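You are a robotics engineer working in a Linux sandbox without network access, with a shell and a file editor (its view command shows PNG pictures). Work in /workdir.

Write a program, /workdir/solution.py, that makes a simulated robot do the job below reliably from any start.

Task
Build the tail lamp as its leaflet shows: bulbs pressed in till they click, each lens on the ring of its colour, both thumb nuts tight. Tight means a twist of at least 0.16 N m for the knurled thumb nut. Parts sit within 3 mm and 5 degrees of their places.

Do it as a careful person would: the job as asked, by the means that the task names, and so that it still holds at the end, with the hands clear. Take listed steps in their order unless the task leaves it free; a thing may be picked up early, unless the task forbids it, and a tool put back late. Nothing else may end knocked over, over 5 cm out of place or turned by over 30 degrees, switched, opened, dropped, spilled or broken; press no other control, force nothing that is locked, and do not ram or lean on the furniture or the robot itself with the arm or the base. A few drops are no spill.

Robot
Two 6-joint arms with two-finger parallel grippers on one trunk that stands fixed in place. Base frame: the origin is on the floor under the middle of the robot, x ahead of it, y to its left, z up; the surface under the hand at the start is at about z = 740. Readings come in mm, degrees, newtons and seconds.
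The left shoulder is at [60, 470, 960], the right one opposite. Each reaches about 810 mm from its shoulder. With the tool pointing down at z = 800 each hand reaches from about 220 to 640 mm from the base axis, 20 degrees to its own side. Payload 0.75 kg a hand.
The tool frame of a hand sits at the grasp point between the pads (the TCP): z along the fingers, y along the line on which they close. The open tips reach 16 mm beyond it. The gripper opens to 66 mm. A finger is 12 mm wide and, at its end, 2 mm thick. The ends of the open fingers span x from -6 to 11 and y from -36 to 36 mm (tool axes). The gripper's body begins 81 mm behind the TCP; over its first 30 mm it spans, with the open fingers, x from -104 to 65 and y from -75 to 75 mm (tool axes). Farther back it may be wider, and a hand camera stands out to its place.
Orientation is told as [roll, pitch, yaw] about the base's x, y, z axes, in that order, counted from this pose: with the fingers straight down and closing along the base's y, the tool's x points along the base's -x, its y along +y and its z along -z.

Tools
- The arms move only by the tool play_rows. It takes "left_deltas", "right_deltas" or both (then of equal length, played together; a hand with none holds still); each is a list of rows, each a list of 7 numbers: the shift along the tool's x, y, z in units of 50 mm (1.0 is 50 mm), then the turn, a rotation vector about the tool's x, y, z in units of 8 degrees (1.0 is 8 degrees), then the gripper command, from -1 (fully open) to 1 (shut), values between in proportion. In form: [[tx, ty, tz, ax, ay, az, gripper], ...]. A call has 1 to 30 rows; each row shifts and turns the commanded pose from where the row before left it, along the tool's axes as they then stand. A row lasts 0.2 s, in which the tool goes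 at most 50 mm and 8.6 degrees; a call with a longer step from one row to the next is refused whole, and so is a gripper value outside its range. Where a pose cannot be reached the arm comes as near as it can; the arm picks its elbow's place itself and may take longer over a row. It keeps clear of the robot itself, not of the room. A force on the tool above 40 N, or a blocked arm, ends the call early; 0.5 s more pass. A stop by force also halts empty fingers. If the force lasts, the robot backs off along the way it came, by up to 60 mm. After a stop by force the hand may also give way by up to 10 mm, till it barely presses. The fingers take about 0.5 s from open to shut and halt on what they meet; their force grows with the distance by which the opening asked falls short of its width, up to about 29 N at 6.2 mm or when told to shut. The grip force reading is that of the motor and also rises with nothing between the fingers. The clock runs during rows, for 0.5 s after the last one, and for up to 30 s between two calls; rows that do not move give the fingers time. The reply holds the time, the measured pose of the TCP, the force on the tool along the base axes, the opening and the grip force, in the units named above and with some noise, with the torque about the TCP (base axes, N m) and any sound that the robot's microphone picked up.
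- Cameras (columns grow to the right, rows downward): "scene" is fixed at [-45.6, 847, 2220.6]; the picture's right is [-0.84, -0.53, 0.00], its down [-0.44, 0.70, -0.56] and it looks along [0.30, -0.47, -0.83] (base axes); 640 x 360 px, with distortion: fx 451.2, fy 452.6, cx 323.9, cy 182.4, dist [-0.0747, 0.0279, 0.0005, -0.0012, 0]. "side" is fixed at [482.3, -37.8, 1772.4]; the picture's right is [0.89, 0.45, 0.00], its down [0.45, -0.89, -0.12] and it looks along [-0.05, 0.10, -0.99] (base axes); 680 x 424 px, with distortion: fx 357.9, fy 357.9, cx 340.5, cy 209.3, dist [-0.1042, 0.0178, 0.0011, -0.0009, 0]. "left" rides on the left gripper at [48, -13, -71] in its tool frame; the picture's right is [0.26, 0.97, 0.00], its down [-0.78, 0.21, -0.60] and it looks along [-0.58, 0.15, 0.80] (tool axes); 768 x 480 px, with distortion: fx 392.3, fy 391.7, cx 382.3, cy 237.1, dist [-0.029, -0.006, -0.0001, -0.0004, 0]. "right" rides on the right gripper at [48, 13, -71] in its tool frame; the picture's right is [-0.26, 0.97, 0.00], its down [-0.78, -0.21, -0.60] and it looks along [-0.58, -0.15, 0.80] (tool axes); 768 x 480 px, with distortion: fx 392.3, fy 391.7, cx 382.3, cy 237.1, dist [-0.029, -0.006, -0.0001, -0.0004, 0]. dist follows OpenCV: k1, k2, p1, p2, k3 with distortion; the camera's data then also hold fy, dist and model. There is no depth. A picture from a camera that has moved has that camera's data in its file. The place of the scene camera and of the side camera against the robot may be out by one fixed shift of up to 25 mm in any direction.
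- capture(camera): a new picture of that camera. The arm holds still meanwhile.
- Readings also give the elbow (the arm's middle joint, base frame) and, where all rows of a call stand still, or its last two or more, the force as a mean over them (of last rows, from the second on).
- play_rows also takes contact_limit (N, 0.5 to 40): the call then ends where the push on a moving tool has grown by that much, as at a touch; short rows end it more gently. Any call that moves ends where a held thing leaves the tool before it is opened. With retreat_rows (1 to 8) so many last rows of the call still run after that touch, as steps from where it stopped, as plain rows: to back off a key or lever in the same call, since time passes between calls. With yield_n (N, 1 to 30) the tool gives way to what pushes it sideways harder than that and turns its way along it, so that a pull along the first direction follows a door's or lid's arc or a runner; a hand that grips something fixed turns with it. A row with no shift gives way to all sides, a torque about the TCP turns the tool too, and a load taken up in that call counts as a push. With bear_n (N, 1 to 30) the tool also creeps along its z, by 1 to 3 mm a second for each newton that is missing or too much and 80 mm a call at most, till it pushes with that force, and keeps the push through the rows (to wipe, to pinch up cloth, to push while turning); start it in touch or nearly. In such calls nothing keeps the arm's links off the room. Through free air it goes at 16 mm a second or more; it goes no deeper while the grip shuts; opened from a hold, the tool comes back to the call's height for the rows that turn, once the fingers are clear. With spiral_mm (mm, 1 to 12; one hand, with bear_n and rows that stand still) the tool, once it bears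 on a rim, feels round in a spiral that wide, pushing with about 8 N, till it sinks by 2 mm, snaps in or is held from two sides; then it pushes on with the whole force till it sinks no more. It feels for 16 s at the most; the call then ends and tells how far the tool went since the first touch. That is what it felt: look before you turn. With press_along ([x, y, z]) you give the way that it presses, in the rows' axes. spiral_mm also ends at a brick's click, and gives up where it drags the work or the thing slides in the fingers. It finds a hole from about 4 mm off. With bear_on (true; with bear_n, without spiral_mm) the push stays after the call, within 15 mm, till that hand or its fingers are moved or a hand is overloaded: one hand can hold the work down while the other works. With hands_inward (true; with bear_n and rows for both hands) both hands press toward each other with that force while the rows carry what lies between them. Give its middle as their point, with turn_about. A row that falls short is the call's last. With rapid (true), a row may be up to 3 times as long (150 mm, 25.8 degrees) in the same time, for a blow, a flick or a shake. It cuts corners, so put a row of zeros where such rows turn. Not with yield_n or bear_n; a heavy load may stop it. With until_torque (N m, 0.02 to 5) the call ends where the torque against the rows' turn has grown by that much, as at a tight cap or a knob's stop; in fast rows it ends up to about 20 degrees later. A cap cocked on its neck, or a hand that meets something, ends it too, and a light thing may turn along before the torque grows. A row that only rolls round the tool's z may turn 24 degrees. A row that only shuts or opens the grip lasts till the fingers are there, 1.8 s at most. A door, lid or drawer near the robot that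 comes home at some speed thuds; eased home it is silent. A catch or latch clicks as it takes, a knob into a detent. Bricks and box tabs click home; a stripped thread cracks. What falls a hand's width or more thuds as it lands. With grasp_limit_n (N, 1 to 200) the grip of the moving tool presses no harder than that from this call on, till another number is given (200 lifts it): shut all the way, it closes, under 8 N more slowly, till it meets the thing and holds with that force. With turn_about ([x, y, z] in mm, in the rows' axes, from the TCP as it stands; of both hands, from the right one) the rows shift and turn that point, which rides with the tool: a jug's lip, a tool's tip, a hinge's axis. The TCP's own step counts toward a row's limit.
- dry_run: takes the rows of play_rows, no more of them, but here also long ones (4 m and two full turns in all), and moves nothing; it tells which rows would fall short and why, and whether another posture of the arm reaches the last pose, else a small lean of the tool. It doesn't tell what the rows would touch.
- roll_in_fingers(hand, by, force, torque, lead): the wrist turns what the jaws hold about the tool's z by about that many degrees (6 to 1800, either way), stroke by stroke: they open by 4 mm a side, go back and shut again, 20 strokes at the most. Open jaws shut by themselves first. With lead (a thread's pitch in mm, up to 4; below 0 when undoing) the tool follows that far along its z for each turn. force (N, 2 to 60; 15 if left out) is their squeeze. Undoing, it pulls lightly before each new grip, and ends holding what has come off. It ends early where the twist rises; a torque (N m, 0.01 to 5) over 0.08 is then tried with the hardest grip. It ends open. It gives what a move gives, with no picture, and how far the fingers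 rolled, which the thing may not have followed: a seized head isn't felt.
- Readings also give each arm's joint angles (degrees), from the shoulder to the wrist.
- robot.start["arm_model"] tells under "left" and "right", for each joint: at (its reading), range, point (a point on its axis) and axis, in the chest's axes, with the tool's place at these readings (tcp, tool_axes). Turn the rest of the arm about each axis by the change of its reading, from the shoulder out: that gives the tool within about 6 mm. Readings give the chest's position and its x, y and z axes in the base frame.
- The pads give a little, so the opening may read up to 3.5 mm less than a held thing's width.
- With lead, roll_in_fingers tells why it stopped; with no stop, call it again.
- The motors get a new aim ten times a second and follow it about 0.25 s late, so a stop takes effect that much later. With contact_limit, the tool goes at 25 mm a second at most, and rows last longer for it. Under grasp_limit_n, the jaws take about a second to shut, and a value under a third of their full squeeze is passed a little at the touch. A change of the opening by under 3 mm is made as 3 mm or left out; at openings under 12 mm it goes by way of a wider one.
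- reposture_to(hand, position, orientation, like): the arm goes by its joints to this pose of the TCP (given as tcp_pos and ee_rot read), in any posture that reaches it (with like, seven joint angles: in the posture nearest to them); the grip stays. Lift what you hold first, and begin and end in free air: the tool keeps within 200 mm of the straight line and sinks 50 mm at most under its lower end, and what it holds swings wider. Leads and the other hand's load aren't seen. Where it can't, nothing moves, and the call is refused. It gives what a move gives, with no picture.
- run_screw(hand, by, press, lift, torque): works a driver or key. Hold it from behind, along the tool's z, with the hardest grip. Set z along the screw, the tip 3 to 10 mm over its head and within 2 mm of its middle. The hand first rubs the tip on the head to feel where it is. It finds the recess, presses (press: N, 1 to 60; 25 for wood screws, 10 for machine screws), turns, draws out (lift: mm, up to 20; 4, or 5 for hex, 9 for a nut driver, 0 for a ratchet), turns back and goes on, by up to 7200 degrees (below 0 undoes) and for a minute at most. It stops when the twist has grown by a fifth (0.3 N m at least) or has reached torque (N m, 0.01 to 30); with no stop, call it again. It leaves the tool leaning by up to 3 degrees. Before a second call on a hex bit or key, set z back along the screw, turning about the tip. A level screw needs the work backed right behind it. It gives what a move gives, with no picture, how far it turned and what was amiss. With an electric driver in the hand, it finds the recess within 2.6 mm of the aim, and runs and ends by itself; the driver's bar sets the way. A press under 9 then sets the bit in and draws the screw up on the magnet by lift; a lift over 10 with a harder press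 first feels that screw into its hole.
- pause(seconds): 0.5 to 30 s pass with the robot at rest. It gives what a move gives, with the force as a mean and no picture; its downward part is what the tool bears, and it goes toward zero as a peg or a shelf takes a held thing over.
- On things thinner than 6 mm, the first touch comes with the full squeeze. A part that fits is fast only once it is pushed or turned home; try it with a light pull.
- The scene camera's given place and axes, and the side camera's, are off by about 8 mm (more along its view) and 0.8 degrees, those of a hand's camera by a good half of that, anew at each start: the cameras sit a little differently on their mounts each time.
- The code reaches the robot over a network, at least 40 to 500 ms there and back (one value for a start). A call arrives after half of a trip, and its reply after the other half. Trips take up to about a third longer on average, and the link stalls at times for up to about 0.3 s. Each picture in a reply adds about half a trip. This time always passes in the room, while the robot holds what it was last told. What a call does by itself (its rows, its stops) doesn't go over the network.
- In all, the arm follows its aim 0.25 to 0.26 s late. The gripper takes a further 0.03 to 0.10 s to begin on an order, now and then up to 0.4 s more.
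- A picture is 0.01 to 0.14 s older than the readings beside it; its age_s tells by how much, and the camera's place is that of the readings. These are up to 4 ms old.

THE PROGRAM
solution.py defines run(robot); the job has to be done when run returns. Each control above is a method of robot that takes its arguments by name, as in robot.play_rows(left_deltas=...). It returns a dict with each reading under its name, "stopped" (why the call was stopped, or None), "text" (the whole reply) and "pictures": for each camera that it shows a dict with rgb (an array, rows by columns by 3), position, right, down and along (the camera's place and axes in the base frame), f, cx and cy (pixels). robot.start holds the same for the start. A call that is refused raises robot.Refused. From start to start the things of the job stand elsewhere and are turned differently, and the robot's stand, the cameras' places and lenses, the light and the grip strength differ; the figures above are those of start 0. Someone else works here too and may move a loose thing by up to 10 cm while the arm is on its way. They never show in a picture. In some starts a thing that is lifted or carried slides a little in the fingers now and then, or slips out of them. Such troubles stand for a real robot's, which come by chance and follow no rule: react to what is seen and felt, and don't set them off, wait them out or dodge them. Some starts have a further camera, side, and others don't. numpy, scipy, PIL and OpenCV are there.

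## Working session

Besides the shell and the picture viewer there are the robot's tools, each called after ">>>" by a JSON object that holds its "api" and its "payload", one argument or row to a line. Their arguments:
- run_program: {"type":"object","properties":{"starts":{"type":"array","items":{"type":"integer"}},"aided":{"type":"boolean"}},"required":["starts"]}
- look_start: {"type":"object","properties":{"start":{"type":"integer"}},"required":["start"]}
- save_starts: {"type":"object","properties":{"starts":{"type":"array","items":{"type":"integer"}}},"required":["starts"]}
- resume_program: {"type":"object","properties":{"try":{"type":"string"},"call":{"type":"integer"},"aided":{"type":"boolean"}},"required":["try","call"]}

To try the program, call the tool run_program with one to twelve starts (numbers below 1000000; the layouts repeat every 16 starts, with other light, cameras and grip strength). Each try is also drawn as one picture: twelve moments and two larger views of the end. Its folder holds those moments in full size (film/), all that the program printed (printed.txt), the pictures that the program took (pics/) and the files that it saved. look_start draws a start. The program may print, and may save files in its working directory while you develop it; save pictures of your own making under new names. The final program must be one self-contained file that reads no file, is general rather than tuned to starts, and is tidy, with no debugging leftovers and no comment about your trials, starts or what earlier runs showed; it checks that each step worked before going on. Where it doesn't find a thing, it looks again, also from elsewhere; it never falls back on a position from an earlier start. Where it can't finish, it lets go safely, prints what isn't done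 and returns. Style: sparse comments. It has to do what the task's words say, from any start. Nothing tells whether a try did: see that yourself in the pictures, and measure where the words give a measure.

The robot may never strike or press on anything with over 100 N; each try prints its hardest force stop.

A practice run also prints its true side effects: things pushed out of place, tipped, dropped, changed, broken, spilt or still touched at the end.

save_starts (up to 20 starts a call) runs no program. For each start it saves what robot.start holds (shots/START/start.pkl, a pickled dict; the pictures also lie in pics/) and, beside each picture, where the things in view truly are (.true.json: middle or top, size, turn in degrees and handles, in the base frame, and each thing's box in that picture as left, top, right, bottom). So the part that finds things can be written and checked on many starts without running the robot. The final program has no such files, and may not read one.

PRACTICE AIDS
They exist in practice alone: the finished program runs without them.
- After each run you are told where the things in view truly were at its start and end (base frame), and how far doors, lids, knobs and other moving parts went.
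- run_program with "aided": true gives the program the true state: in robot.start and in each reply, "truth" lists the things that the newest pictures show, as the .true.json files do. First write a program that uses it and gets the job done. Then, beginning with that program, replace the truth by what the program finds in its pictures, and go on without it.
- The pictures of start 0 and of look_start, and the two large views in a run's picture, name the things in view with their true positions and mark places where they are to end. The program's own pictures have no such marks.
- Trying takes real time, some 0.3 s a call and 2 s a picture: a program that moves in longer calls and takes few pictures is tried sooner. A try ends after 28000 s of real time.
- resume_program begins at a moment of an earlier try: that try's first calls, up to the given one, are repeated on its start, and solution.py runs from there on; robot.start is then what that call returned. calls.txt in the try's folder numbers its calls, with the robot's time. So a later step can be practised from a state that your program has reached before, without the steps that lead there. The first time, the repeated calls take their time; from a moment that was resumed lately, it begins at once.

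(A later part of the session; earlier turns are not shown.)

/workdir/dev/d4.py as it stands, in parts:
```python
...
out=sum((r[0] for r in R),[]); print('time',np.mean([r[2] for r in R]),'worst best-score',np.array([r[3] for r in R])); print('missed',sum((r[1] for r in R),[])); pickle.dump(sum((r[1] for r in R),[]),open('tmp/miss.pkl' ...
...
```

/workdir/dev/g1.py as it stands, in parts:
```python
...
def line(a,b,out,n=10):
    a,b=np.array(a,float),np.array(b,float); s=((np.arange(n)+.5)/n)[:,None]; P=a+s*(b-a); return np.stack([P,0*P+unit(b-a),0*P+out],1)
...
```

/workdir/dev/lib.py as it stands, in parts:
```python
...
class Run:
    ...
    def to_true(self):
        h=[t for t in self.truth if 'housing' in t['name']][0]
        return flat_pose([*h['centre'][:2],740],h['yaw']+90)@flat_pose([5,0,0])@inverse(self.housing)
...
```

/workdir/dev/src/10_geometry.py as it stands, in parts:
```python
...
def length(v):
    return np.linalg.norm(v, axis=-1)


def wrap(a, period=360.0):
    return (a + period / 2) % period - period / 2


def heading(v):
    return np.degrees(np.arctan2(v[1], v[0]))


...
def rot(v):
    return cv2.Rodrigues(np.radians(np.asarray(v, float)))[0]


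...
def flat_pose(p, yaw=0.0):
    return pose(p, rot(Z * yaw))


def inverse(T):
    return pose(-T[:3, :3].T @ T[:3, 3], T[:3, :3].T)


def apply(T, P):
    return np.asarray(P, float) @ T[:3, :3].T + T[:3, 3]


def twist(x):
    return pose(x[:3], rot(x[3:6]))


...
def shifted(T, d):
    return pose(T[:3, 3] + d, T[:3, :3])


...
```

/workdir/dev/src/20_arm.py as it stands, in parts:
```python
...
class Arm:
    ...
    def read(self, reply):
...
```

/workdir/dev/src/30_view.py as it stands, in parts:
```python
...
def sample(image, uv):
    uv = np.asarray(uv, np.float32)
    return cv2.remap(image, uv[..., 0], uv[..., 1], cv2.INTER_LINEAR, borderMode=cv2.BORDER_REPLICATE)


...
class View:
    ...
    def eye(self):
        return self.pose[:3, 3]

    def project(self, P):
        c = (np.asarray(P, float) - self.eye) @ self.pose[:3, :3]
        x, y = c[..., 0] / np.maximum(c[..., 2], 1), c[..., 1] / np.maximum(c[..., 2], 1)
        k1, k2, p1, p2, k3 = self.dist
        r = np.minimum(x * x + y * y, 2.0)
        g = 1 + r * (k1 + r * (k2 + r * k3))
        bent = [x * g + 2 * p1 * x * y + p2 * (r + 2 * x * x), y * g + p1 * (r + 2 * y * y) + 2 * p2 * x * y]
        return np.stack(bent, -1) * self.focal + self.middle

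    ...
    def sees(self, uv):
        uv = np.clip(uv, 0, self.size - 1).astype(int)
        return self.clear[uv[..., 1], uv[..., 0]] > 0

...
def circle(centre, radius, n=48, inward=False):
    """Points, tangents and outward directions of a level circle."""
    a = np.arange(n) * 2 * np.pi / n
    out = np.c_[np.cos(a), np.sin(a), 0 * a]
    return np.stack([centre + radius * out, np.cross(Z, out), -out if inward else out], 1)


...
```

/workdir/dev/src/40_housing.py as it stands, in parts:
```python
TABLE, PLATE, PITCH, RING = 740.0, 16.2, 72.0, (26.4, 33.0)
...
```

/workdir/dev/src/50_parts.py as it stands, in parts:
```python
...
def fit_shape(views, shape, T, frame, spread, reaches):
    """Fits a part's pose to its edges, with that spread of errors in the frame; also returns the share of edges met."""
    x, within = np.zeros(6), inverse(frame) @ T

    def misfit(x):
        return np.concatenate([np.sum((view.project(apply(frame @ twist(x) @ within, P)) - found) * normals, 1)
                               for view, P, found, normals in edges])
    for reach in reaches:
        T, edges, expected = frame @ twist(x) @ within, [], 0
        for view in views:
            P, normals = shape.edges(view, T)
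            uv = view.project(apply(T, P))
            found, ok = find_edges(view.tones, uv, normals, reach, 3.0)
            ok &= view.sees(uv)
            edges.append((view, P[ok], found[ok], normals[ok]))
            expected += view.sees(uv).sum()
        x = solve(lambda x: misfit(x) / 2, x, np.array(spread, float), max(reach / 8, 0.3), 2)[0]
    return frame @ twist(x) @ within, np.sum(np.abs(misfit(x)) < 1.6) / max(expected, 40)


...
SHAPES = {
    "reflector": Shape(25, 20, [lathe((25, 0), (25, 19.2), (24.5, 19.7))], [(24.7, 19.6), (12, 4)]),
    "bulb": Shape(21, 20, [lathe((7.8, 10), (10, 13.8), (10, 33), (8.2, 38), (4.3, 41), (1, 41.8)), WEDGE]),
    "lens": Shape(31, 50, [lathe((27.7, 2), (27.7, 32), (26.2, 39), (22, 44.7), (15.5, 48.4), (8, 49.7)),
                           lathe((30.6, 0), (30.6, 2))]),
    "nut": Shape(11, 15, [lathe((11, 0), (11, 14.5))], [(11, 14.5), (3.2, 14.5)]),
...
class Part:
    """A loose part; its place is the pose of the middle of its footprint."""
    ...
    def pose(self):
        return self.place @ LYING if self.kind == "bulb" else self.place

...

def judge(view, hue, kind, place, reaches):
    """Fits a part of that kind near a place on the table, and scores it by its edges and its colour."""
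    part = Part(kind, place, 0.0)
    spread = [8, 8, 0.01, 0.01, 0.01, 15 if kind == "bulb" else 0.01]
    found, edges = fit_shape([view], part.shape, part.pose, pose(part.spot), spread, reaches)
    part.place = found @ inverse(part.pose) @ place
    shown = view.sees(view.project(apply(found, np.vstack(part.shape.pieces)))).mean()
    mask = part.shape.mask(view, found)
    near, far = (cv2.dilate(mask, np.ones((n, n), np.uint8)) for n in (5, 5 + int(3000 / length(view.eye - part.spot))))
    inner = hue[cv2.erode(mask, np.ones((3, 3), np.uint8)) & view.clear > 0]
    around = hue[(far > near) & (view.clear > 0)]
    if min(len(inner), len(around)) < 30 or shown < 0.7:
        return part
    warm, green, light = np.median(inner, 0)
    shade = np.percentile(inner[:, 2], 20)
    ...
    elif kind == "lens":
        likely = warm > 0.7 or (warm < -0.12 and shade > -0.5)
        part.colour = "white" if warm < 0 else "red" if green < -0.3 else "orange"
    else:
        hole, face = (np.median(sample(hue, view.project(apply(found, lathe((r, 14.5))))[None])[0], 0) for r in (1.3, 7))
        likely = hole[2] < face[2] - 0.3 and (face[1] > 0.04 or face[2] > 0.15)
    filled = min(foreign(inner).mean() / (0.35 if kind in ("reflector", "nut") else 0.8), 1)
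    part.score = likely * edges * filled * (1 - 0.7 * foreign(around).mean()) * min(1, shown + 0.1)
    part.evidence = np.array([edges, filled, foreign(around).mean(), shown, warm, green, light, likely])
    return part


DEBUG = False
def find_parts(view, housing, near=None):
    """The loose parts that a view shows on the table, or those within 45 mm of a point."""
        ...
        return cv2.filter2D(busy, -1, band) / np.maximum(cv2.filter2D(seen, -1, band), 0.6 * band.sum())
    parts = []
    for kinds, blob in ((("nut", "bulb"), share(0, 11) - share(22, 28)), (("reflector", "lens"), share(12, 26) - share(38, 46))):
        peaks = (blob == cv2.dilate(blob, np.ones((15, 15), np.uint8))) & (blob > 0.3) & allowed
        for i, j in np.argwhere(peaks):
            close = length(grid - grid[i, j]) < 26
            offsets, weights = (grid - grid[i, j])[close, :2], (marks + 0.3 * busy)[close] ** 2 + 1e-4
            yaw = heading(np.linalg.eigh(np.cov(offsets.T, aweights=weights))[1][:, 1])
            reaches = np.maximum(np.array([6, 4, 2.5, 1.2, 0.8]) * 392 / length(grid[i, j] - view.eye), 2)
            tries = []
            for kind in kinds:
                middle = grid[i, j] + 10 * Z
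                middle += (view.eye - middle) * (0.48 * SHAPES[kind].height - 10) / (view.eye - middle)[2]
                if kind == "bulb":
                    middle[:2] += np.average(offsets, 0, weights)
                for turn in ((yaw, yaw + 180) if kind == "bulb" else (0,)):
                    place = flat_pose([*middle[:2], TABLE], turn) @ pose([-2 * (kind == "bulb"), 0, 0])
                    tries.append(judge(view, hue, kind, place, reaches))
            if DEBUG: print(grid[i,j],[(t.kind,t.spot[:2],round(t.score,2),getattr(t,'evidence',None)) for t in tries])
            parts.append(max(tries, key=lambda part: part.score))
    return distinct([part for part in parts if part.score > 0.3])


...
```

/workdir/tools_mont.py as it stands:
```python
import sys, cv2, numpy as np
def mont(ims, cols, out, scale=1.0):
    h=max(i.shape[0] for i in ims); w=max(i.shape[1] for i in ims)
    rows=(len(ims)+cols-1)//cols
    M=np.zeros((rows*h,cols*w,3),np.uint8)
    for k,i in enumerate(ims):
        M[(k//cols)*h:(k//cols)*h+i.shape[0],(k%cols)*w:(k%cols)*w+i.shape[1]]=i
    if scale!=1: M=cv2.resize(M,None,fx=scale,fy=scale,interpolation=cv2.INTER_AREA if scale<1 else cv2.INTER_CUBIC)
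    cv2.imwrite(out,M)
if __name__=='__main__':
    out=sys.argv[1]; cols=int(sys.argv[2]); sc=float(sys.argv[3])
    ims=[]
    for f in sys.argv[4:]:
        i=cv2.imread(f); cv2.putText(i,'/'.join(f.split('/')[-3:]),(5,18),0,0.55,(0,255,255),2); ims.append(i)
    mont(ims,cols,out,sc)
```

```bash
cd /workdir && cat dev/lib.py dev/log.py dev/t1.py dev/d4.py dev/v.py dev/build.py
```

```text
import glob,pickle,sys,types,time
sys.path.insert(0,'/workdir'); sys.path.insert(0,'/workdir/dev')
for f in sorted(glob.glob('/workdir/dev/src/*.py')): exec(compile(open(f).read(),f,'exec'))
from tools_mont import mont
np.set_printoptions(precision=2,suppress=True,linewidth=200)
def fake_arm(start,side): return Arm(types.SimpleNamespace(start=pickle.load(open(f'/workdir/shots/{start}/start.pkl','rb'))),side)
def old_view(arm,e):
    arm.reading=camera_pose(e['pic'])@inverse(arm.mount); arm.width=e['r'][arm.side+'_width']; v=View(e['pic'],arm); v.raw=e['pic']['rgb']; return v
def canvas(v,s=1,box=None):
    im=v.raw[:,:,::-1] if hasattr(v,'raw') else v.rgb[:,:,::-1].astype(np.uint8)
    box=box or (0,0,*v.size); x0,y0,x1,y1=box
    M=np.array([[s,0,(0.5-x0)*s-.5],[0,s,(0.5-y0)*s-.5]]); return cv2.warpAffine(im,M,(int((x1-x0)*s),int((y1-y0)*s)),flags=cv2.INTER_CUBIC),M
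def dots(c,uv,col=(0,255,0),r=6):
    im,M=c
    for u in np.reshape(uv,(-1,2))@M[:,:2].T+M[:,2]:
        if np.abs(u).max()<3000: cv2.circle(im,tuple(np.round(u*8).astype(int)),r,col,-1,cv2.LINE_AA,3)
    return c
def label(c,t): cv2.putText(c[0],str(t),(4,16),0,0.5,(0,255,255),1,cv2.LINE_AA); return c
def around(v,P,half):
    u=v.project(P).round().astype(int); return (u[0]-half,u[1]-half,u[0]+half,u[1]+half)
import json,os
class Run:
    def __init__(self,name):
        self.dir=glob.glob(f'/workdir/runs/{name}*')[0] if not name.startswith('/') else name; self.name=os.path.basename(self.dir)
        self.start=int(self.name.split('start')[1]); D=pickle.load(open(self.dir+'/log.pkl','rb')); self.__dict__.update(D)
        self.files=[f for f in sorted(glob.glob(self.dir+'/pics/*.json'),key=lambda f:int(os.path.basename(f).split('_')[0])) if not os.path.basename(f).startswith('000') and 'true' not in f and ('left' in f or 'right' in f)]
    def find(self,*tags): return [i for i,e in enumerate(self.views) if all(t in e['tag'] for t in tags)]
    def view(self,i,final=False):
        e=self.views[i]; p=json.load(open(self.files[i])); p['rgb']=cv2.imread(self.files[i][:-4]+'png')[:,:,::-1].copy()
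        a=fake_arm(0,e['side']); a.mount=e['mount']; a.bias=self.bias[e['side']] if final else e['bias']; a.reading=camera_pose(p)@inverse(a.mount); a.width=e['width']
        v=View(p,a); v.raw=p['rgb']; v.e=e; v.index=i; return v
    def to_true(self):
        h=[t for t in self.truth if 'housing' in t['name']][0]
        return flat_pose([*h['centre'][:2],740],h['yaw']+90)@flat_pose([5,0,0])@inverse(self.housing)
_starts={}
def fake_arm(start,side):
    if start not in _starts: _starts[start]=pickle.load(open(f'/workdir/shots/{start}/start.pkl','rb'))
    return Arm(types.SimpleNamespace(start=_starts[start]),side)
import pickle as _pk, time as _tm, traceback as _tb, sys as _sys
np.set_printoptions(precision=2, suppress=True, linewidth=220)
LOG = []
STATE = {"clock": 0, "calls": 0, "bench": None, "truth": None}
class Proxy:
    def __init__(self, robot):
        self._r = robot; self.start = robot.start; self.Refused = robot.Refused
    def __getattr__(self, name):
        f = getattr(self._r, name)
        def call(**kw):
            r = f(**kw)
            STATE["calls"] += 1; STATE["clock"] = r.get("clock", STATE["clock"]); STATE["last"] = r
            if r.get("stopped"): print(f"   [{STATE['calls']}] {name} stopped: {r['stopped']}")
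            return r
        return call
_look = Arm.look
def look(self):
    v = _look(self); r = STATE["last"]; b = STATE["bench"]
    f = _sys._getframe(1); tag = []
    while f and len(tag) < 4: tag.append(f.f_code.co_name); f = f.f_back
    v.index = len(LOG)
    LOG.append(dict(call=STATE["calls"], side=self.side, tag=tag, bias=self.bias.copy(), width=self.width, truth=r.get("truth"),
                    housing=b.housing.copy() if b else None, other=(b.other(self).reading, b.other(self).bias.copy(), b.other(self).width) if b else None,
                    note=STATE.get("note"), mount=self.mount))
    return v
Arm.look = look
def logged(robot, job):
    t = _tm.time(); real = _sys.stdout; _sys.stdout = open('out.txt', 'w', buffering=1)
    try:
        job(Proxy(robot))
    except Exception:
        _tb.print_exc(file=_sys.stdout)
    b = STATE["bench"]
    _pk.dump(dict(views=LOG, bias={a.side: a.bias for a in b.arms} if b else None, housing=b.housing if b else None,
                  truth=robot.start.get("truth")), open("log.pkl", "wb"))
    _sys.stdout.close(); _sys.stdout = real; print("".join(open("out.txt").readlines()[-2:])[-300:], end="")
    print("calls", STATE["calls"], "pictures", len(LOG), "clock", STATE["clock"], "real", round(_tm.time() - t), "cpu", round(_tm.process_time()))
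def hover(b, a, p, d):
    for lean in range(5, 45, 5):
        for yaw in (0, 25, -25, 50):
            t = a.viewpoint(p, d, hand_axes(b.facing(a, p) + yaw, lean), (382, 130))
            if a.ease(t) > 8 and b.air(a, t, TABLE + 55) > 8:
                b.travel(a, t); return a.look()
def job(robot):
    b = STATE["bench"] = Bench(robot)
    b.park(b.right)
    for a in b.arms:
        b.calibrate(a, a is b.right); print(a.bias)
        for v in b.survey_views(a): pass
        if a is b.left: things = {(t['name'], *t['centre']): t for e in LOG for t in (e['truth'] or [])}
        else: things = {(t['name'], *t['centre']): t for e in LOG for t in (e['truth'] or [])}
        h = [t for t in things.values() if 'housing' in t['name']][0]
        M = b.housing @ inverse(flat_pose([*h['centre'][:2], 740], h['yaw'] + 90) @ flat_pose([5, 0, 0]))
        for t in things.values():
            if any(k in t['name'] for k in ('bulb', 'thumb', 'lens', 'reflector')) and (t['centre'][1] > 0) == (a is b.left):
                STATE['note'] = t['name']; hover(b, a, apply(M, t['centre']), 175)
        STATE['note'] = None
        b.park(a)
    a = b.left if length(b.housing[:2, 3] - b.left.shoulder[:2]) < 640 else b.right
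    p = apply(b.housing, [-22, -72 * a.mirror, 24])
    T = pose(p, hand_axes(heading(b.housing[:3, 0]) + 30 * a.mirror, 25)); T = shifted(T, -T[:3, :3] @ [3, 0, 16])
    a.set_opening(0); b.travel(a, shifted(T, Z * 90)); a.move(T); a.settle(T)
    for i in range(8):
        a.play(a.rows([shifted(a.aim, b.housing[:3, 0] * 3)]) + a.still(2)); print(apply(inverse(b.housing), apply(a.tool, [3, 0, 16])), a.force)
    a.move(T); a.move(shifted(T, Z * 90))
    print("done")
def run(robot): logged(robot, job)
exec(open('/workdir/dev/lib.py').read())
from multiprocessing import Pool
def kind(t): return next((k for k,n in(('nut','thumb'),('bulb','bulb'),('lens','lens'),('reflector','reflector')) if n in t['name']),None)
def one(d):
    r=Run(d); M=inverse(r.to_true()); out=[]; miss=[]; tt=[]; got={}
    for i,e in enumerate(r.views):
        if not('survey_views' in e['tag'] or e['note']): continue
        v=r.view(i); t0=time.time(); ps=find_parts(v,e['housing']); tt.append(time.time()-t0)
        T=[(kind(t),apply(M,t['centre']),t) for t in e['truth'] if kind(t)]
        bz=[t for t in r.truth if 'bezel' in t['name']][0]; Bi=inverse(M@flat_pose(bz['centre'],bz['yaw']))
        for p in ps:
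            q=apply(Bi,p.spot)
            if np.hypot(q[1],max(abs(q[0])-135,0))<42: continue
            m=[(k,c,t) for k,c,t in T if length((c-p.spot)[:2])<9 and k==p.kind and (not p.colour or p.colour in t['name'])]
            dy=wrap(heading(p.place[:3,0])-heading(M[:3,0])-m[0][2]['yaw']) if m else 0
            out.append((r.name,i,str(p),bool(m),p.score,p.evidence,p.spot,dy,bool(e['note'])))
            if m and not e['note']: got[tuple(m[0][2]['centre'])]=max(got.get(tuple(m[0][2]['centre']),0),p.score)
        for k,c,t in T:
            if e['note']==t['name'] and length(v.project(c)-[382,130])<50 and not any(length((c-p.spot)[:2])<9 and p.kind==k for p in ps): miss.append((r.name,i,k))
    miss+=[(r.name,'survey',t['name'],t['centre']) for t in r.truth if kind(t) and tuple(t['centre']) not in got]
    return out,miss,np.mean(tt),min(got.values())
with Pool(2) as P: R=P.map(one,sorted(glob.glob('/workdir/runs/00[67]_*')))
out=sum((r[0] for r in R),[]); print('time',np.mean([r[2] for r in R]),'worst best-score',np.array([r[3] for r in R])); print('missed',sum((r[1] for r in R),[])); pickle.dump(sum((r[1] for r in R),[]),open('tmp/miss.pkl','wb'))
for k in sorted({o[2] for o in out}):
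    g=[o for o in out if o[2]==k and o[3]]; print(k,len(g),'score',np.percentile([o[4] for o in g],[0,10,50]),'close',np.percentile([o[4] for o in g if o[8]],[0,10,50]),'warm/green/light',np.min([o[5][4:7] for o in g],0),np.max([o[5][4:7] for o in g],0))
print('bulb yaw',np.unique(np.round([o[7]/10 for o in out if o[2]=='bulb' and o[3]])*10,return_counts=True))
F=[o for o in out if not o[3]]; print(len(F),'false')
for o in sorted(F,key=lambda o:-o[4])[:12]: print(o[0],o[1],o[2],round(o[4],2),o[5],o[6].round())
pickle.dump(F,open('tmp/false.pkl','wb'))
# usage: v.py run cols scale idx|tag ...
exec(open('/workdir/dev/lib.py').read())
r=Run(sys.argv[1]); idx=[]
for a in sys.argv[4:]:
    if ':' in a: lo,hi=a.split(':'); idx+=list(range(len(r.views)))[int(lo) if lo else None:int(hi) if hi else None]
    elif a.lstrip('-').isdigit(): idx.append(int(a)%len(r.views))
    else: idx+=r.find(*a.split(','))
ims=[]
for i in idx:
    im=cv2.imread(r.files[i][:-4]+'png')[::-1,::-1].copy(); e=r.views[i]
    cv2.putText(im,f"{i} c{e['call']} {e['side'][0]} {' '.join(e['tag'][:2])} {e['note'] or ''}",(5,22),0,0.75,(0,255,255),2); ims.append(im)
mont(ims,int(sys.argv[2]),'/workdir/tmp/a.png',float(sys.argv[3]))
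import sys,glob
parts=[open(f).read() for f in sorted(glob.glob('/workdir/dev/src/*.py'))]
src=''.join(parts)
for f in sys.argv[1:]: src+='\n'+open(f).read()
open('/workdir/solution.py','w').write(src.rstrip()+'\n')
```

View /workdir/start0/pics/000_side.png

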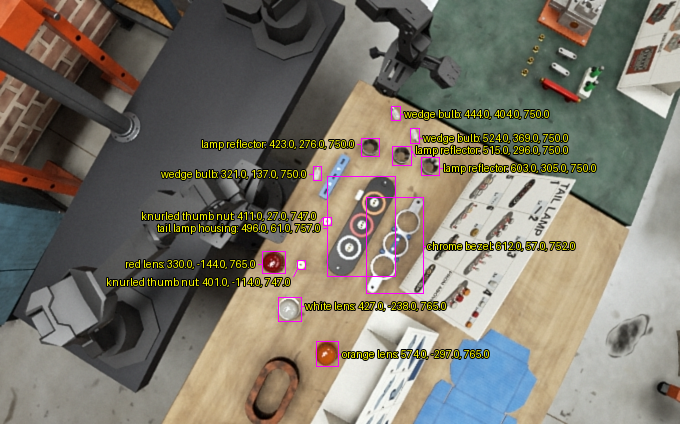

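```bash
cd /workdir && python dev/v.py 007_start19 4 0.45 survey_views && cat runs/007_start19/out.txt | tail -20
```

```text
[ 0.02 -0.02 -0.32  6.96 -1.56  1.36 -4.5   0.71 -8.03 -0.05  0.27  0.23 14.03 -1.97  3.07 -0.1   0.21 -0.43]
[ -0.11  -0.22  -0.12   0.06   1.99  -2.47   1.37  -0.57   6.7   -0.02   0.44   0.28 -21.25  -4.67  -0.76  -0.1    0.16  -2.87]
[-22.36  72.36  20.15] [-2.66  2.2   1.56]
[-19.53  71.97  20.18] [-2.52  2.51  0.87]
[-16.88  72.25  20.3 ] [-2.78  2.39  1.14]
[-14.4   70.96  20.23] [-3.34  2.65  0.95]
[-11.95  69.77  20.04] [-3.3   2.51  1.35]
[-8.59 69.73 19.91] [-3.22  2.36  1.32]
[-5.54 69.24 20.4 ] [-3.22  2.65  1.61]
[-3.34 68.4  20.44] [-3.9   2.69  2.11]
done
```

View /workdir/tmp/a.png

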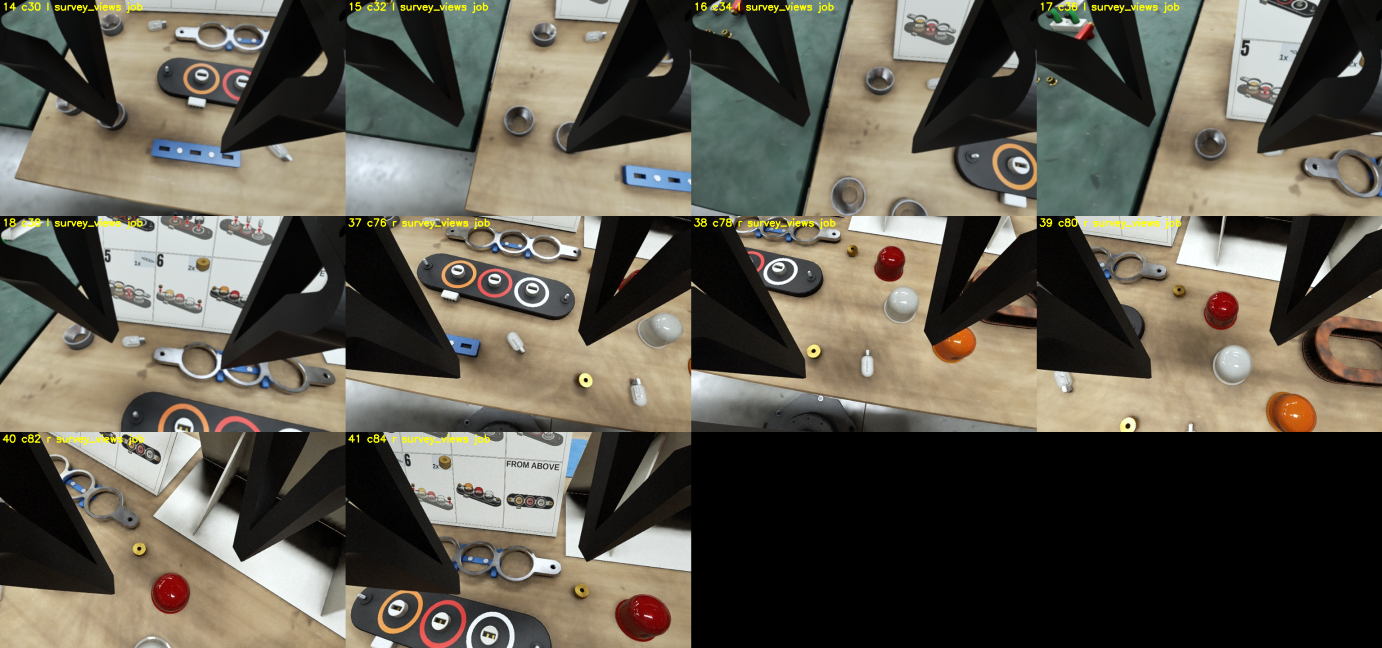

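```bash
cd /workdir && cat > dev/q1.py <<'E'
exec(open('/workdir/dev/lib.py').read())
A=pickle.load(open('tmp/all.pkl','rb'))
print(type(A), len(A))
k=list(A)[0] if isinstance(A,dict) else 0
for t in A[k]: print(t)
E
python dev/q1.py | cut -c1-260
```

```text
<class 'dict'> 16
{'name': 'tail lamp housing', 'centre': [496.0, 61.0, 757.0], 'size': [312.0, 96.0, 34.0], 'yaw': -92.0, 'tilt': 0, 'foot_top_z': [740.0, 774.0], 'box': [-17, -5, 225, 132]}
{'name': 'lamp reflector', 'centre': [423.0, 276.0, 750.0], 'size': [50.0, 50.0, 20.0], 'yaw': 88.0, 'tilt': 0, 'foot_top_z': [740.0, 760.0], 'box': [261, -10, 330, 63]}
{'name': 'orange lens', 'centre': [574.0, -297.0, 765.0], 'size': [60.0, 60.0, 50.0], 'yaw': 123.0, 'tilt': 0, 'foot_top_z': [740.0, 790.0]}
{'name': 'lamp reflector', 'centre': [515.0, 296.0, 750.0], 'size': [50.0, 50.0, 20.0], 'yaw': -14.0, 'tilt': 0, 'foot_top_z': [740.0, 760.0], 'box': [278, 111, 336, 171]}
{'name': 'red lens', 'centre': [330.0, -144.0, 765.0], 'size': [60.0, 60.0, 50.0], 'yaw': 9.0, 'tilt': 0, 'foot_top_z': [740.0, 790.0]}
{'name': 'lamp reflector', 'centre': [603.0, 305.0, 750.0], 'size': [50.0, 50.0, 20.0], 'yaw': 42.0, 'tilt': 0, 'foot_top_z': [740.0, 760.0], 'box': [279, 196, 330, 247]}
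{'name': 'white lens', 'centre': [427.0, -238.0, 765.0], 'size': [60.0, 60.0, 50.0], 'yaw': 146.0, 'tilt': 0, 'foot_top_z': [740.0, 790.0]}
{'name': 'chrome bezel', 'centre': [612.0, 57.0, 752.0], 'size': [301.0, 74.0, 8.0], 'yaw': -92.0, 'tilt': 0, 'foot_top_z': [748.0, 756.0], 'box': [-18, 124, 213, 226]}
{'name': 'wedge bulb', 'centre': [444.0, 404.0, 750.0], 'size': [20.0, 20.0, 42.0], 'yaw': 142.0, 'tilt': 90, 'foot_top_z': [740.0, 760.0], 'box': [421, 70, 467, 112]}
{'name': 'wedge bulb', 'centre': [524.0, 369.0, 750.0], 'size': [20.0, 20.0, 42.0], 'yaw': -45.0, 'tilt': 90, 'foot_top_z': [740.0, 760.0], 'box': [361, 150, 403, 182]}
{'name': 'wedge bulb', 'centre': [321.0, 137.0, 750.0], 'size': [20.0, 20.0, 42.0], 'yaw': 105.0, 'tilt': 90, 'foot_top_z': [740.0, 760.0]}
{'name': 'knurled thumb nut', 'centre': [401.0, -114.0, 747.0], 'size': [22.0, 22.0, 15.0], 'yaw': -56.0, 'tilt': 0, 'foot_top_z': [740.0, 755.0]}
{'name': 'knurled thumb nut', 'centre': [411.0, 27.0, 747.0], 'size': [22.0, 22.0, 15.0], 'yaw': 27.0, 'tilt': 0, 'foot_top_z': [740.0, 755.0]}
```

```bash
cd /workdir && cat dev/d5.py dev/d6.py dev/plot.py; ls shots tmp; cat runs/007_start19/calls.txt | head -8 | cut -c1-200; ls runs/007_start19
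```

```text
exec(open('/workdir/dev/lib.py').read())
ims=[]
for m in pickle.load(open('tmp/miss.pkl','rb')):
    r=Run(m[0]); M=inverse(r.to_true())
    if m[1]=='survey':
        c=apply(M,m[3]); vs=[r.view(i) for i in r.find('survey_views')]; vs=[v for v in vs if v.sees(v.project(c))]; vs.sort(key=lambda v:length(v.eye-c))
        for v in vs[:2]: ims.append(label(canvas(v,2,around(v,c,60)),f'{m[0][4:]} {v.index}')[0])
        if not vs: print('unseen',m)
    else: ims.append(label(canvas(r.view(m[1]),1.2,(282,30,482,230)),f'close {m[0][4:]} {m[1]}')[0])
for o in sorted(pickle.load(open('tmp/false.pkl','rb')),key=lambda o:-o[4])[:6]:
    v=Run(o[0]).view(o[1]); ims.append(label(canvas(v,2,around(v,o[6]+8*Z,60)),f'F {o[2]} {o[4]:.2f}')[0])
mont(ims,6,'tmp/a.png')
exec(open('/workdir/dev/lib.py').read())
DEBUG=True
for name,i,c in (('006_start6',35,[375,-33,740]),('007_start25',39,[410,-375,740]),('007_start19',42,[319,-369,740]),('007_start23',20,[274,45,740]),('007_start30',22,[497,407,740]),('007_start27',25,[311,63,740])):
    r=Run(name); c=apply(inverse(r.to_true()),c); v=r.view(i); print(name,c); print([str(p) for p in find_parts(v,v.e['housing'],c)])
import cv2,numpy as np
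def plot(series,w=320,h=200,ylim=None,title=''):
    im=np.full((h,w,3),255,np.uint8); xs=np.concatenate([s[0] for s in series]); ys=np.concatenate([s[1] for s in series])
    x0,x1=xs.min(),xs.max(); y0,y1=ylim or (ys.min(),ys.max()); x1+=1e-9; y1+=1e-9
    cols=[(200,0,0),(0,0,220),(0,150,0),(150,0,150),(0,150,150),(0,0,0)]
    f=lambda x,y:(int(5+(x-x0)/(x1-x0)*(w-10)),int(h-5-(y-y0)/(y1-y0)*(h-25)))
    cv2.line(im,f(x0,0),f(x1,0),(190,190,190))
    for s,c in zip(series,cols*3):
        p=np.array([f(x,y) for x,y in zip(*s)]); cv2.polylines(im,[p],False,c,1,cv2.LINE_AA)
        if len(p)<80:
            for u in p: cv2.circle(im,tuple(u),1,c,-1)
    cv2.putText(im,f'{title} y[{y0:.2f},{y1:.2f}] x[{x0:.1f},{x1:.1f}]',(3,13),0,0.4,(0,0,0)); cv2.rectangle(im,(0,0),(w-1,h-1),(100,100,100)); return im
shots:
0
1
10
11
12
13
14
15
2
3
4
5
6
7
8
9

tmp:
a.png
all.pkl
b.png
bias.pkl
c.png
cal.pkl
false.pkl
m.png
m2.png
m3.png
miss.pkl
1 2.0 s play_rows
2 3.5 s play_rows
3 3.6 s capture
4 4.0 s capture
5 6.4 s play_rows
6 6.4 s capture
7 8.5 s play_rows
8 8.5 s capture
calls.txt
film
film.png
log.pkl
out.txt
pics
printed.txt
solution.py
```

```bash
cd /workdir && cat > dev/q1.py <<'E'
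exec(open('/workdir/dev/lib.py').read())
A=pickle.load(open('tmp/all.pkl','rb'))
ims=[]
R={'reflector':25,'lens':30.5,'thumb':11,'bulb':10}
for k,L in A.items():
    im=np.full((260,440,3),255,np.uint8); f=lambda p:(int(220-p[1]*.42),int(260-(p[0]-180)*.42))
    h=[t for t in L if 'housing' in t['name']][0]; H=flat_pose([*h['centre'][:2],740],h['yaw']+90)@flat_pose([5,0,0])
    pts=[]
    for t in L:
        n=t['name']; c=np.array(t['centre'])
        if 'housing' in n or 'bezel' in n:
            d=rot(Z*t['yaw'])[:,0]; cv2.line(im,f(c-d*113),f(c+d*113),(90,90,90) if 'hous' in n else (200,200,200),int(t['size'][1]*.4)); continue
        if 'bulb' in n:
            d=rot(Z*t['yaw'])[:,0]; cv2.line(im,f(c-d*11),f(c+d*5),(255,120,0),8); cv2.line(im,f(c),f(c+d*21),(0,0,0),2); pts.append((c,15,n)); continue
        r=[v for kk,v in R.items() if kk in n][0]; pts.append((c,r,n))
        cv2.circle(im,f(c),int(r*.42),(0,0,220) if 'lens' in n else (0,180,220) if 'thumb' in n else (120,120,120),-1)
    for s in (470,-470): cv2.circle(im,f([60,s]),int(590*.42),(0,180,0),1)
    gap=min(length((a[0]-b[0])[:2])-a[1]-b[1] for a,b in itertools.combinations(pts,2))
    Q=np.array([apply(inverse(H),p[0]) for p in pts])
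    print(k,'gap',round(gap),'x',Q[:,0].min().round(),Q[:,0].max().round(),'y',Q[:,1].min().round(),Q[:,1].max().round(),'housing',H[:2,3].round(),round(heading(H[:3,0])), {t['name'] for t in L}-{t['name'] for t in A[0]})
    cv2.putText(im,str(k),(5,20),0,.7,(0,0,0),2); cv2.rectangle(im,(0,0),(439,259),(0,0,0)); ims.append(im)
mont(ims,4,'tmp/a.png')
E
python dev/q1.py
```

```text
0 gap 34 x -183.0 93.0 y -355.0 341.0 housing [501.  61.] -2 set()
1 gap 25 x -171.0 116.0 y -318.0 328.0 housing [482. -10.] 4 set()Traceback (most recent call last):
  File "/workdir/dev/q1.py", line 15, in <module>
    r=[v for kk,v in R.items() if kk in n][0]; pts.append((c,r,n))
      ~~~~~~~~~~~~~~~~~~~~~~~~~~~~~~~~~~~~^^^
IndexError: list index out of range
```

View /workdir/tmp/a.png

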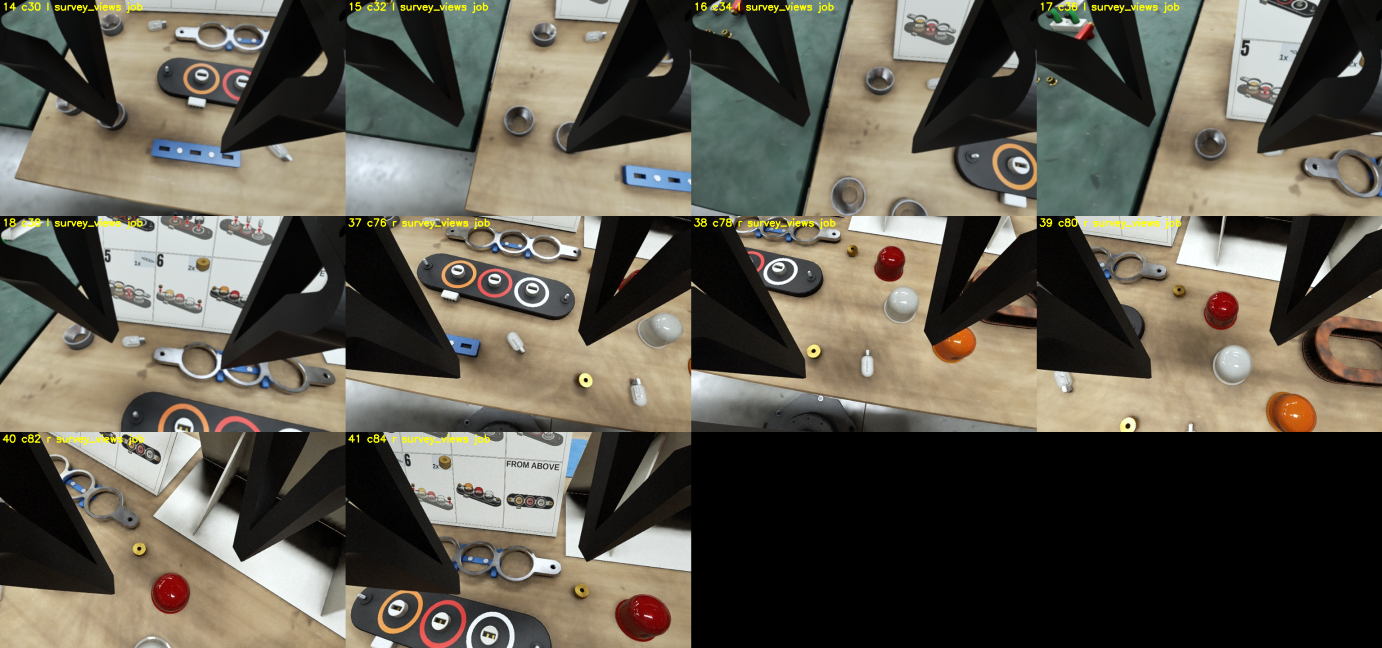

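```bash
cd /workdir && sed -i "s/r=\[v for kk,v in R.items() if kk in n\]\[0\]; pts.append((c,r,n))/r=[v for kk,v in R.items() if kk in n]\n        if not r: print('   extra',n,apply(inverse(H),c).round(),t['size'],t['yaw']); continue\n        r=r[0]; pts.append((c,r,n))/" dev/q1.py && python dev/q1.py
```

```text
0 gap 34 x -183.0 93.0 y -355.0 341.0 housing [501.  61.] -2 set()
1 gap 25 x -171.0 116.0 y -318.0 328.0 housing [482. -10.] 4 set()
   extra kit box leaflet [ 243. -388.  133.] [420.0, 193.0, 265.0] 85.0
   extra dirty filter [   8. -528.   22.] [187.0, 107.0, 45.0] -92.0
   extra wing nut [ -25. -702.  133.] [33.0, 14.0, 18.0] -95.0
2 gap 23 x -167.0 72.0 y -372.0 321.0 housing [412.   1.] -4 {'dirty filter', 'kit box leaflet', 'wing nut'}
   extra dirty filter [  57. -527.   22.] [187.0, 107.0, 45.0] -93.0
3 gap 37 x -135.0 126.0 y -415.0 303.0 housing [455.  28.] -10 {'dirty filter'}
4 gap 29 x -191.0 107.0 y -313.0 367.0 housing [487. -51.] 0 set()
   extra tail lamp leaflet [281. 161. 133.] [420.0, 193.0, 265.0] -79.0
   extra dirty filter [  15. -501.   22.] [187.0, 107.0, 45.0] -81.0
5 gap 33 x -164.0 110.0 y -302.0 354.0 housing [424. 106.] 4 {'dirty filter', 'tail lamp leaflet'}
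6 gap 24 x -172.0 59.0 y -375.0 306.0 housing [496. 126.] 0 set()
   extra dirty filter [  -7. -402.   22.] [187.0, 107.0, 45.0] -81.0
   extra kit box leaflet [ 229. -264.  133.] [420.0, 193.0, 265.0] 96.0
7 gap 33 x -176.0 63.0 y -255.0 363.0 housing [420.  26.] 8 {'dirty filter', 'kit box leaflet'}
   extra kit box leaflet [ 233. -375.  133.] [420.0, 193.0, 265.0] 90.0
   extra dirty filter [   3. -522.   22.] [187.0, 107.0, 45.0] -87.0
8 gap 45 x -171.0 77.0 y -366.0 311.0 housing [427. -55.] -1 {'dirty filter', 'kit box leaflet'}
   extra kit box leaflet [ 250. -368.  133.] [420.0, 193.0, 265.0] 91.0
   extra dirty filter [  19. -514.   22.] [187.0, 107.0, 45.0] -86.0
9 gap 45 x -166.0 93.0 y -369.0 292.0 housing [404.  -6.] 1 {'dirty filter', 'kit box leaflet'}
   extra tail lamp leaflet [316. 160. 133.] [420.0, 193.0, 265.0] -81.0
   extra dirty filter [   9. -478.   22.] [187.0, 107.0, 45.0] -86.0
10 gap 30 x -129.0 119.0 y -360.0 368.0 housing [439.  15.] 1 {'dirty filter', 'tail lamp leaflet'}
   extra tail lamp leaflet [288. 120. 133.] [420.0, 193.0, 265.0] -86.0
   extra kit box leaflet [ 247. -374.  133.] [420.0, 193.0, 265.0] 85.0
11 gap 17 x -178.0 77.0 y -332.0 307.0 housing [416.  53.] -6 {'kit box leaflet', 'tail lamp leaflet'}
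12 gap 35 x -167.0 112.0 y -321.0 324.0 housing [ 470. -107.] -3 set()
   extra tail lamp leaflet [259. 100. 133.] [420.0, 193.0, 265.0] -85.0
13 gap 27 x -153.0 87.0 y -350.0 324.0 housing [397. 104.] 6 {'tail lamp leaflet'}
14 gap 21 x -155.0 125.0 y -379.0 344.0 housing [451.  65.] -4 set()
   extra kit box leaflet [ 248. -379.  133.] [420.0, 193.0, 265.0] 87.0
   extra dirty filter [  17. -525.   22.] [187.0, 107.0, 45.0] -90.0
15 gap 31 x -161.0 120.0 y -341.0 312.0 housing [413. -24.] -3 {'dirty filter', 'kit box leaflet'}
```

View /workdir/tmp/a.png

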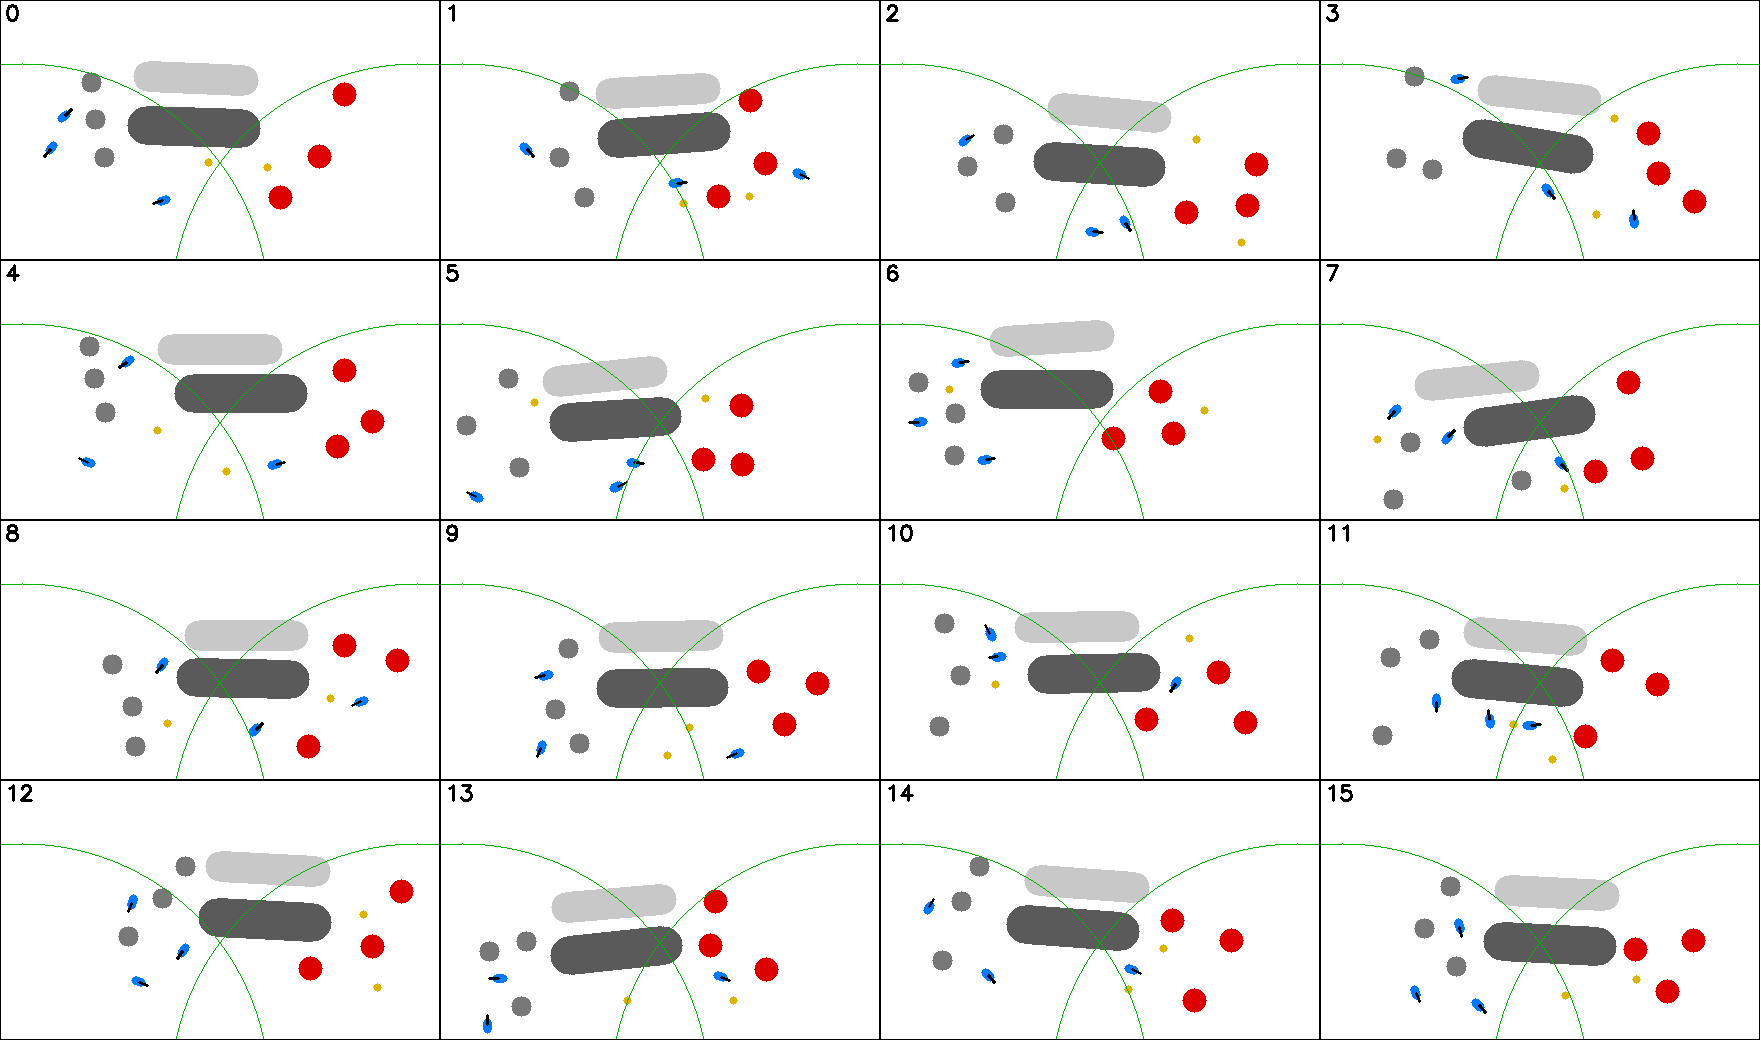

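```bash
cd /workdir && python - <<'E'
import re
s=open('dev/src/50_parts.py').read()
s=s.replace('''def judge(view, hue, kind, place, reaches):
    """Fits a part of that kind near a place on the table, and scores it by its edges and its colour."""
    part = Part(kind, place, 0.0)
    spread = [8, 8, 0.01, 0.01, 0.01, 15 if kind == "bulb" else 0.01]
    found, edges = fit_shape([view], part.shape, part.pose, pose(part.spot), spread, reaches)
    part.place = found @ inverse(part.pose) @ place
''','''def slide(view, shape, T, span):
    """The shift over the table at which a shape's edges meet most contrast, and that contrast."""
    P, normals = shape.edges(view, T)
    steps = np.linspace(-span, span, 21)
    shifts = np.array([[x, y, 0] for x in steps for y in steps])
    uv = view.project(apply(T, P) + shifts[:, None])
    across = normals * max(1.5, 0.08 * span * view.scale(T[:3, 3]))
    contrast = length(sample(view.tones, uv + across) - sample(view.tones, uv - across))
    gains = np.mean(np.minimum(contrast, 20) * view.sees(uv), 1)
    return shifts[gains.argmax()], gains.max()


def judge(view, hue, part):
    """Fits a part to the picture near its place on the table, and scores it by its edges and its colour."""
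    kind, part.score = part.kind, 0.0
    spread = [8, 8, 0.01, 0.01, 0.01, 15 if kind == "bulb" else 0.01]
    found, edges = fit_shape([view], part.shape, part.pose, pose(part.spot), spread, (3, 2, 1.2, 0.8))
    part.place = found @ inverse(part.pose) @ part.place
''')
a=s.index("            reaches = np.maximum(np.array([6"); b=s.index("            parts.append(max(tries")
s=s[:a]+'''            tries = []
            for kind in kinds:
                middle = grid[i, j] + 10 * Z
                middle += (view.eye - middle) * (0.48 * SHAPES[kind].height - 10) / (view.eye - middle)[2]
                for turn in ((yaw, yaw + 180) if kind == "bulb" else (0,)):
                    part = Part(kind, flat_pose([*middle[:2], TABLE], turn))
                    part.place = shifted(part.place, slide(view, part.shape, part.pose, 8 + part.shape.radius / 2.5)[0])
                    tries.append(judge(view, hue, part))
'''+s[b:]
s=s.replace("DEBUG = False\n","").replace("light, likely])\n","light, likely])  #D\n")
s=s.replace('''    for reach in reaches:
        T, edges, expected = frame @ twist(x) @ within, [], 0
        for view in views:
            P, normals''','''    for span in reaches:
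        T, edges, expected = frame @ twist(x) @ within, [], 0
        for view in views:
            reach = max(span * view.scale(T[:3, 3]), 2)
            P, normals''')
open('dev/src/50_parts.py','w').write(s)
s=open('dev/src/30_view.py').read()
s=s.replace('''    def project(self, P):''','''    def scale(self, point):
        return self.focal[0] / length(point - self.eye)

    def project(self, P):''')
open('dev/src/30_view.py','w').write(s)
E
time python dev/d4.py
```

```text
time 0.8123076557403519 worst best-score [0.9  0.81 0.87 0.93 0.86 0.81 0.79 0.92 0.68 0.78 0.84 0.8  0.78 0.77 0.74 0.88]
missed [('007_start19', 'survey', 'lamp reflector', [396.0, 257.0, 750.0]), ('007_start29', 'survey', 'knurled thumb nut', [274.0, 78.0, 747.0])]
bulb 211 score [0.37 0.72 0.96] close [0.43 0.77 0.97] warm/green/light [-0.41 -0.05  0.03] [-0.24 -0.03  0.54]
nut 127 score [0.72 0.83 0.89] close [0.75 0.83 0.87] warm/green/light [-0.47 -0.05 -1.04] [0.95 0.26 0.67]
orange lens 65 score [0.41 0.66 0.85] close [0.49 0.65 0.85] warm/green/light [ 1.38  0.03 -0.93] [ 1.64  0.22 -0.27]
red lens 47 score [0.55 0.75 0.87] close [0.55 0.7  0.84] warm/green/light [ 1.15 -0.94 -2.29] [ 1.66 -0.58 -1.8 ]
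reflector 197 score [0.6  0.75 0.86] close [0.6  0.71 0.85] warm/green/light [-0.3  -0.06 -1.33] [ 0.   -0.03 -0.24]
white lens 57 score [0.46 0.7  0.9 ] close [0.46 0.63 0.89] warm/green/light [-0.41 -0.04 -0.11] [-0.2  -0.02  0.39]
bulb yaw (array([-180., -170., -160., -150., -130.,  -20.,  -10.,    0.,   20.,   30.,   90.,  150.,  170.,  180.]), array([101,   3,   1,   1,   1,   1,   4,   4,   2,   1,   3,   2,   2,  85]))
126 false
007_start30 16 bulb 0.62 [ 0.81  1.    0.33  1.   -0.31 -0.04  0.11  1.  ] [480. 422. 740.]
007_start24 44 bulb 0.55 [ 0.6   1.    0.08  0.87 -0.97 -0.03 -0.06  1.  ] [277. -37. 740.]
007_start24 19 bulb 0.49 [ 0.58  1.    0.12  0.83 -0.33 -0.05 -0.05  1.  ] [330. 192. 740.]
007_start10 15 bulb 0.48 [ 0.59  1.    0.25  0.98 -0.31 -0.03  0.23  1.  ] [644. 359. 740.]
006_start12 40 bulb 0.46 [ 0.59  1.    0.32  0.93 -0.43 -0.03  0.45  1.  ] [ 535. -446.  740.]
007_start30 38 bulb 0.45 [ 0.53  1.    0.2   0.92 -0.34 -0.03  0.31  1.  ] [648. -43. 740.]
007_start16 14 bulb 0.45 [ 0.53  1.    0.21  0.91 -0.32 -0.03  0.26  1.  ] [681. -23. 740.]
006_start4 41 reflector 0.44 [ 0.66  1.    0.47  1.    0.05 -0.05 -1.76  1.  ] [ 494. -416.  740.]
007_start27 23 bulb 0.43 [ 0.55  1.    0.33  1.   -0.36 -0.05  0.09  1.  ] [526. 242. 740.]
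007_start19 14 bulb 0.43 [ 0.5   1.    0.21  0.91 -0.29 -0.03  0.2   1.  ] [685. 217. 740.]
007_start29 20 bulb 0.42 [ 0.61  1.    0.21  0.71 -1.02 -0.02  0.06  1.  ] [256. 233. 740.]
007_start21 41 bulb 0.41 [ 0.53  1.    0.34  0.97 -0.33 -0.03  0.23  1.  ] [ 341. -112.  740.]
real	2m6.106s
user	4m6.461s
sys	0m0.694s
```

```bash
cd /workdir && cat >> dev/d4.py <<'E'
W=[o for o in out if o[2]=='bulb' and o[3] and abs(wrap(o[7]-180))>8]; print('wrong yaw',[(o[0][4:],o[1],round(o[4],2),round(o[7])) for o in W]); pickle.dump(out,open('tmp/out.pkl','wb'))
E
cat > dev/b1.py <<'E'
exec(open('/workdir/dev/lib.py').read())
# rectified views of the bezel at its top face
ims=[]
for name in ('007_start19','007_start24','007_start31','006_start4','007_start10','007_start25'):
    r=Run(name); M=inverse(r.to_true()); bz=[t for t in r.truth if 'bezel' in t['name']][0]; B=M@flat_pose([*bz['centre'][:2],748],bz['yaw']+90)
    P=apply(B,[[0,y,8] for y in np.linspace(-150,150,30)])
    vs=[r.view(i,True) for i in range(len(r.views))]; vs.sort(key=lambda v:-v.sees(v.project(P)).mean()*v.scale(B[:3,3])*min(1,(v.eye[2]-740)/length(v.eye-B[:3,3])+.1))
    for v in vs[:2]:
        gx,gy=np.meshgrid(np.arange(55,-55,-.4),np.arange(170,-170,-.4),indexing='ij')
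        im=sample(v.raw,v.project(apply(B,np.stack([gx,gy,0*gx+8],-1))))[:,:,::-1].copy(); cv2.putText(im,f'{name} {v.index}',(5,15),0,.5,(0,255,255)); ims.append(im)
mont(ims,2,'tmp/a.png')
E
python dev/b1.py
```

```text
(no output)
```

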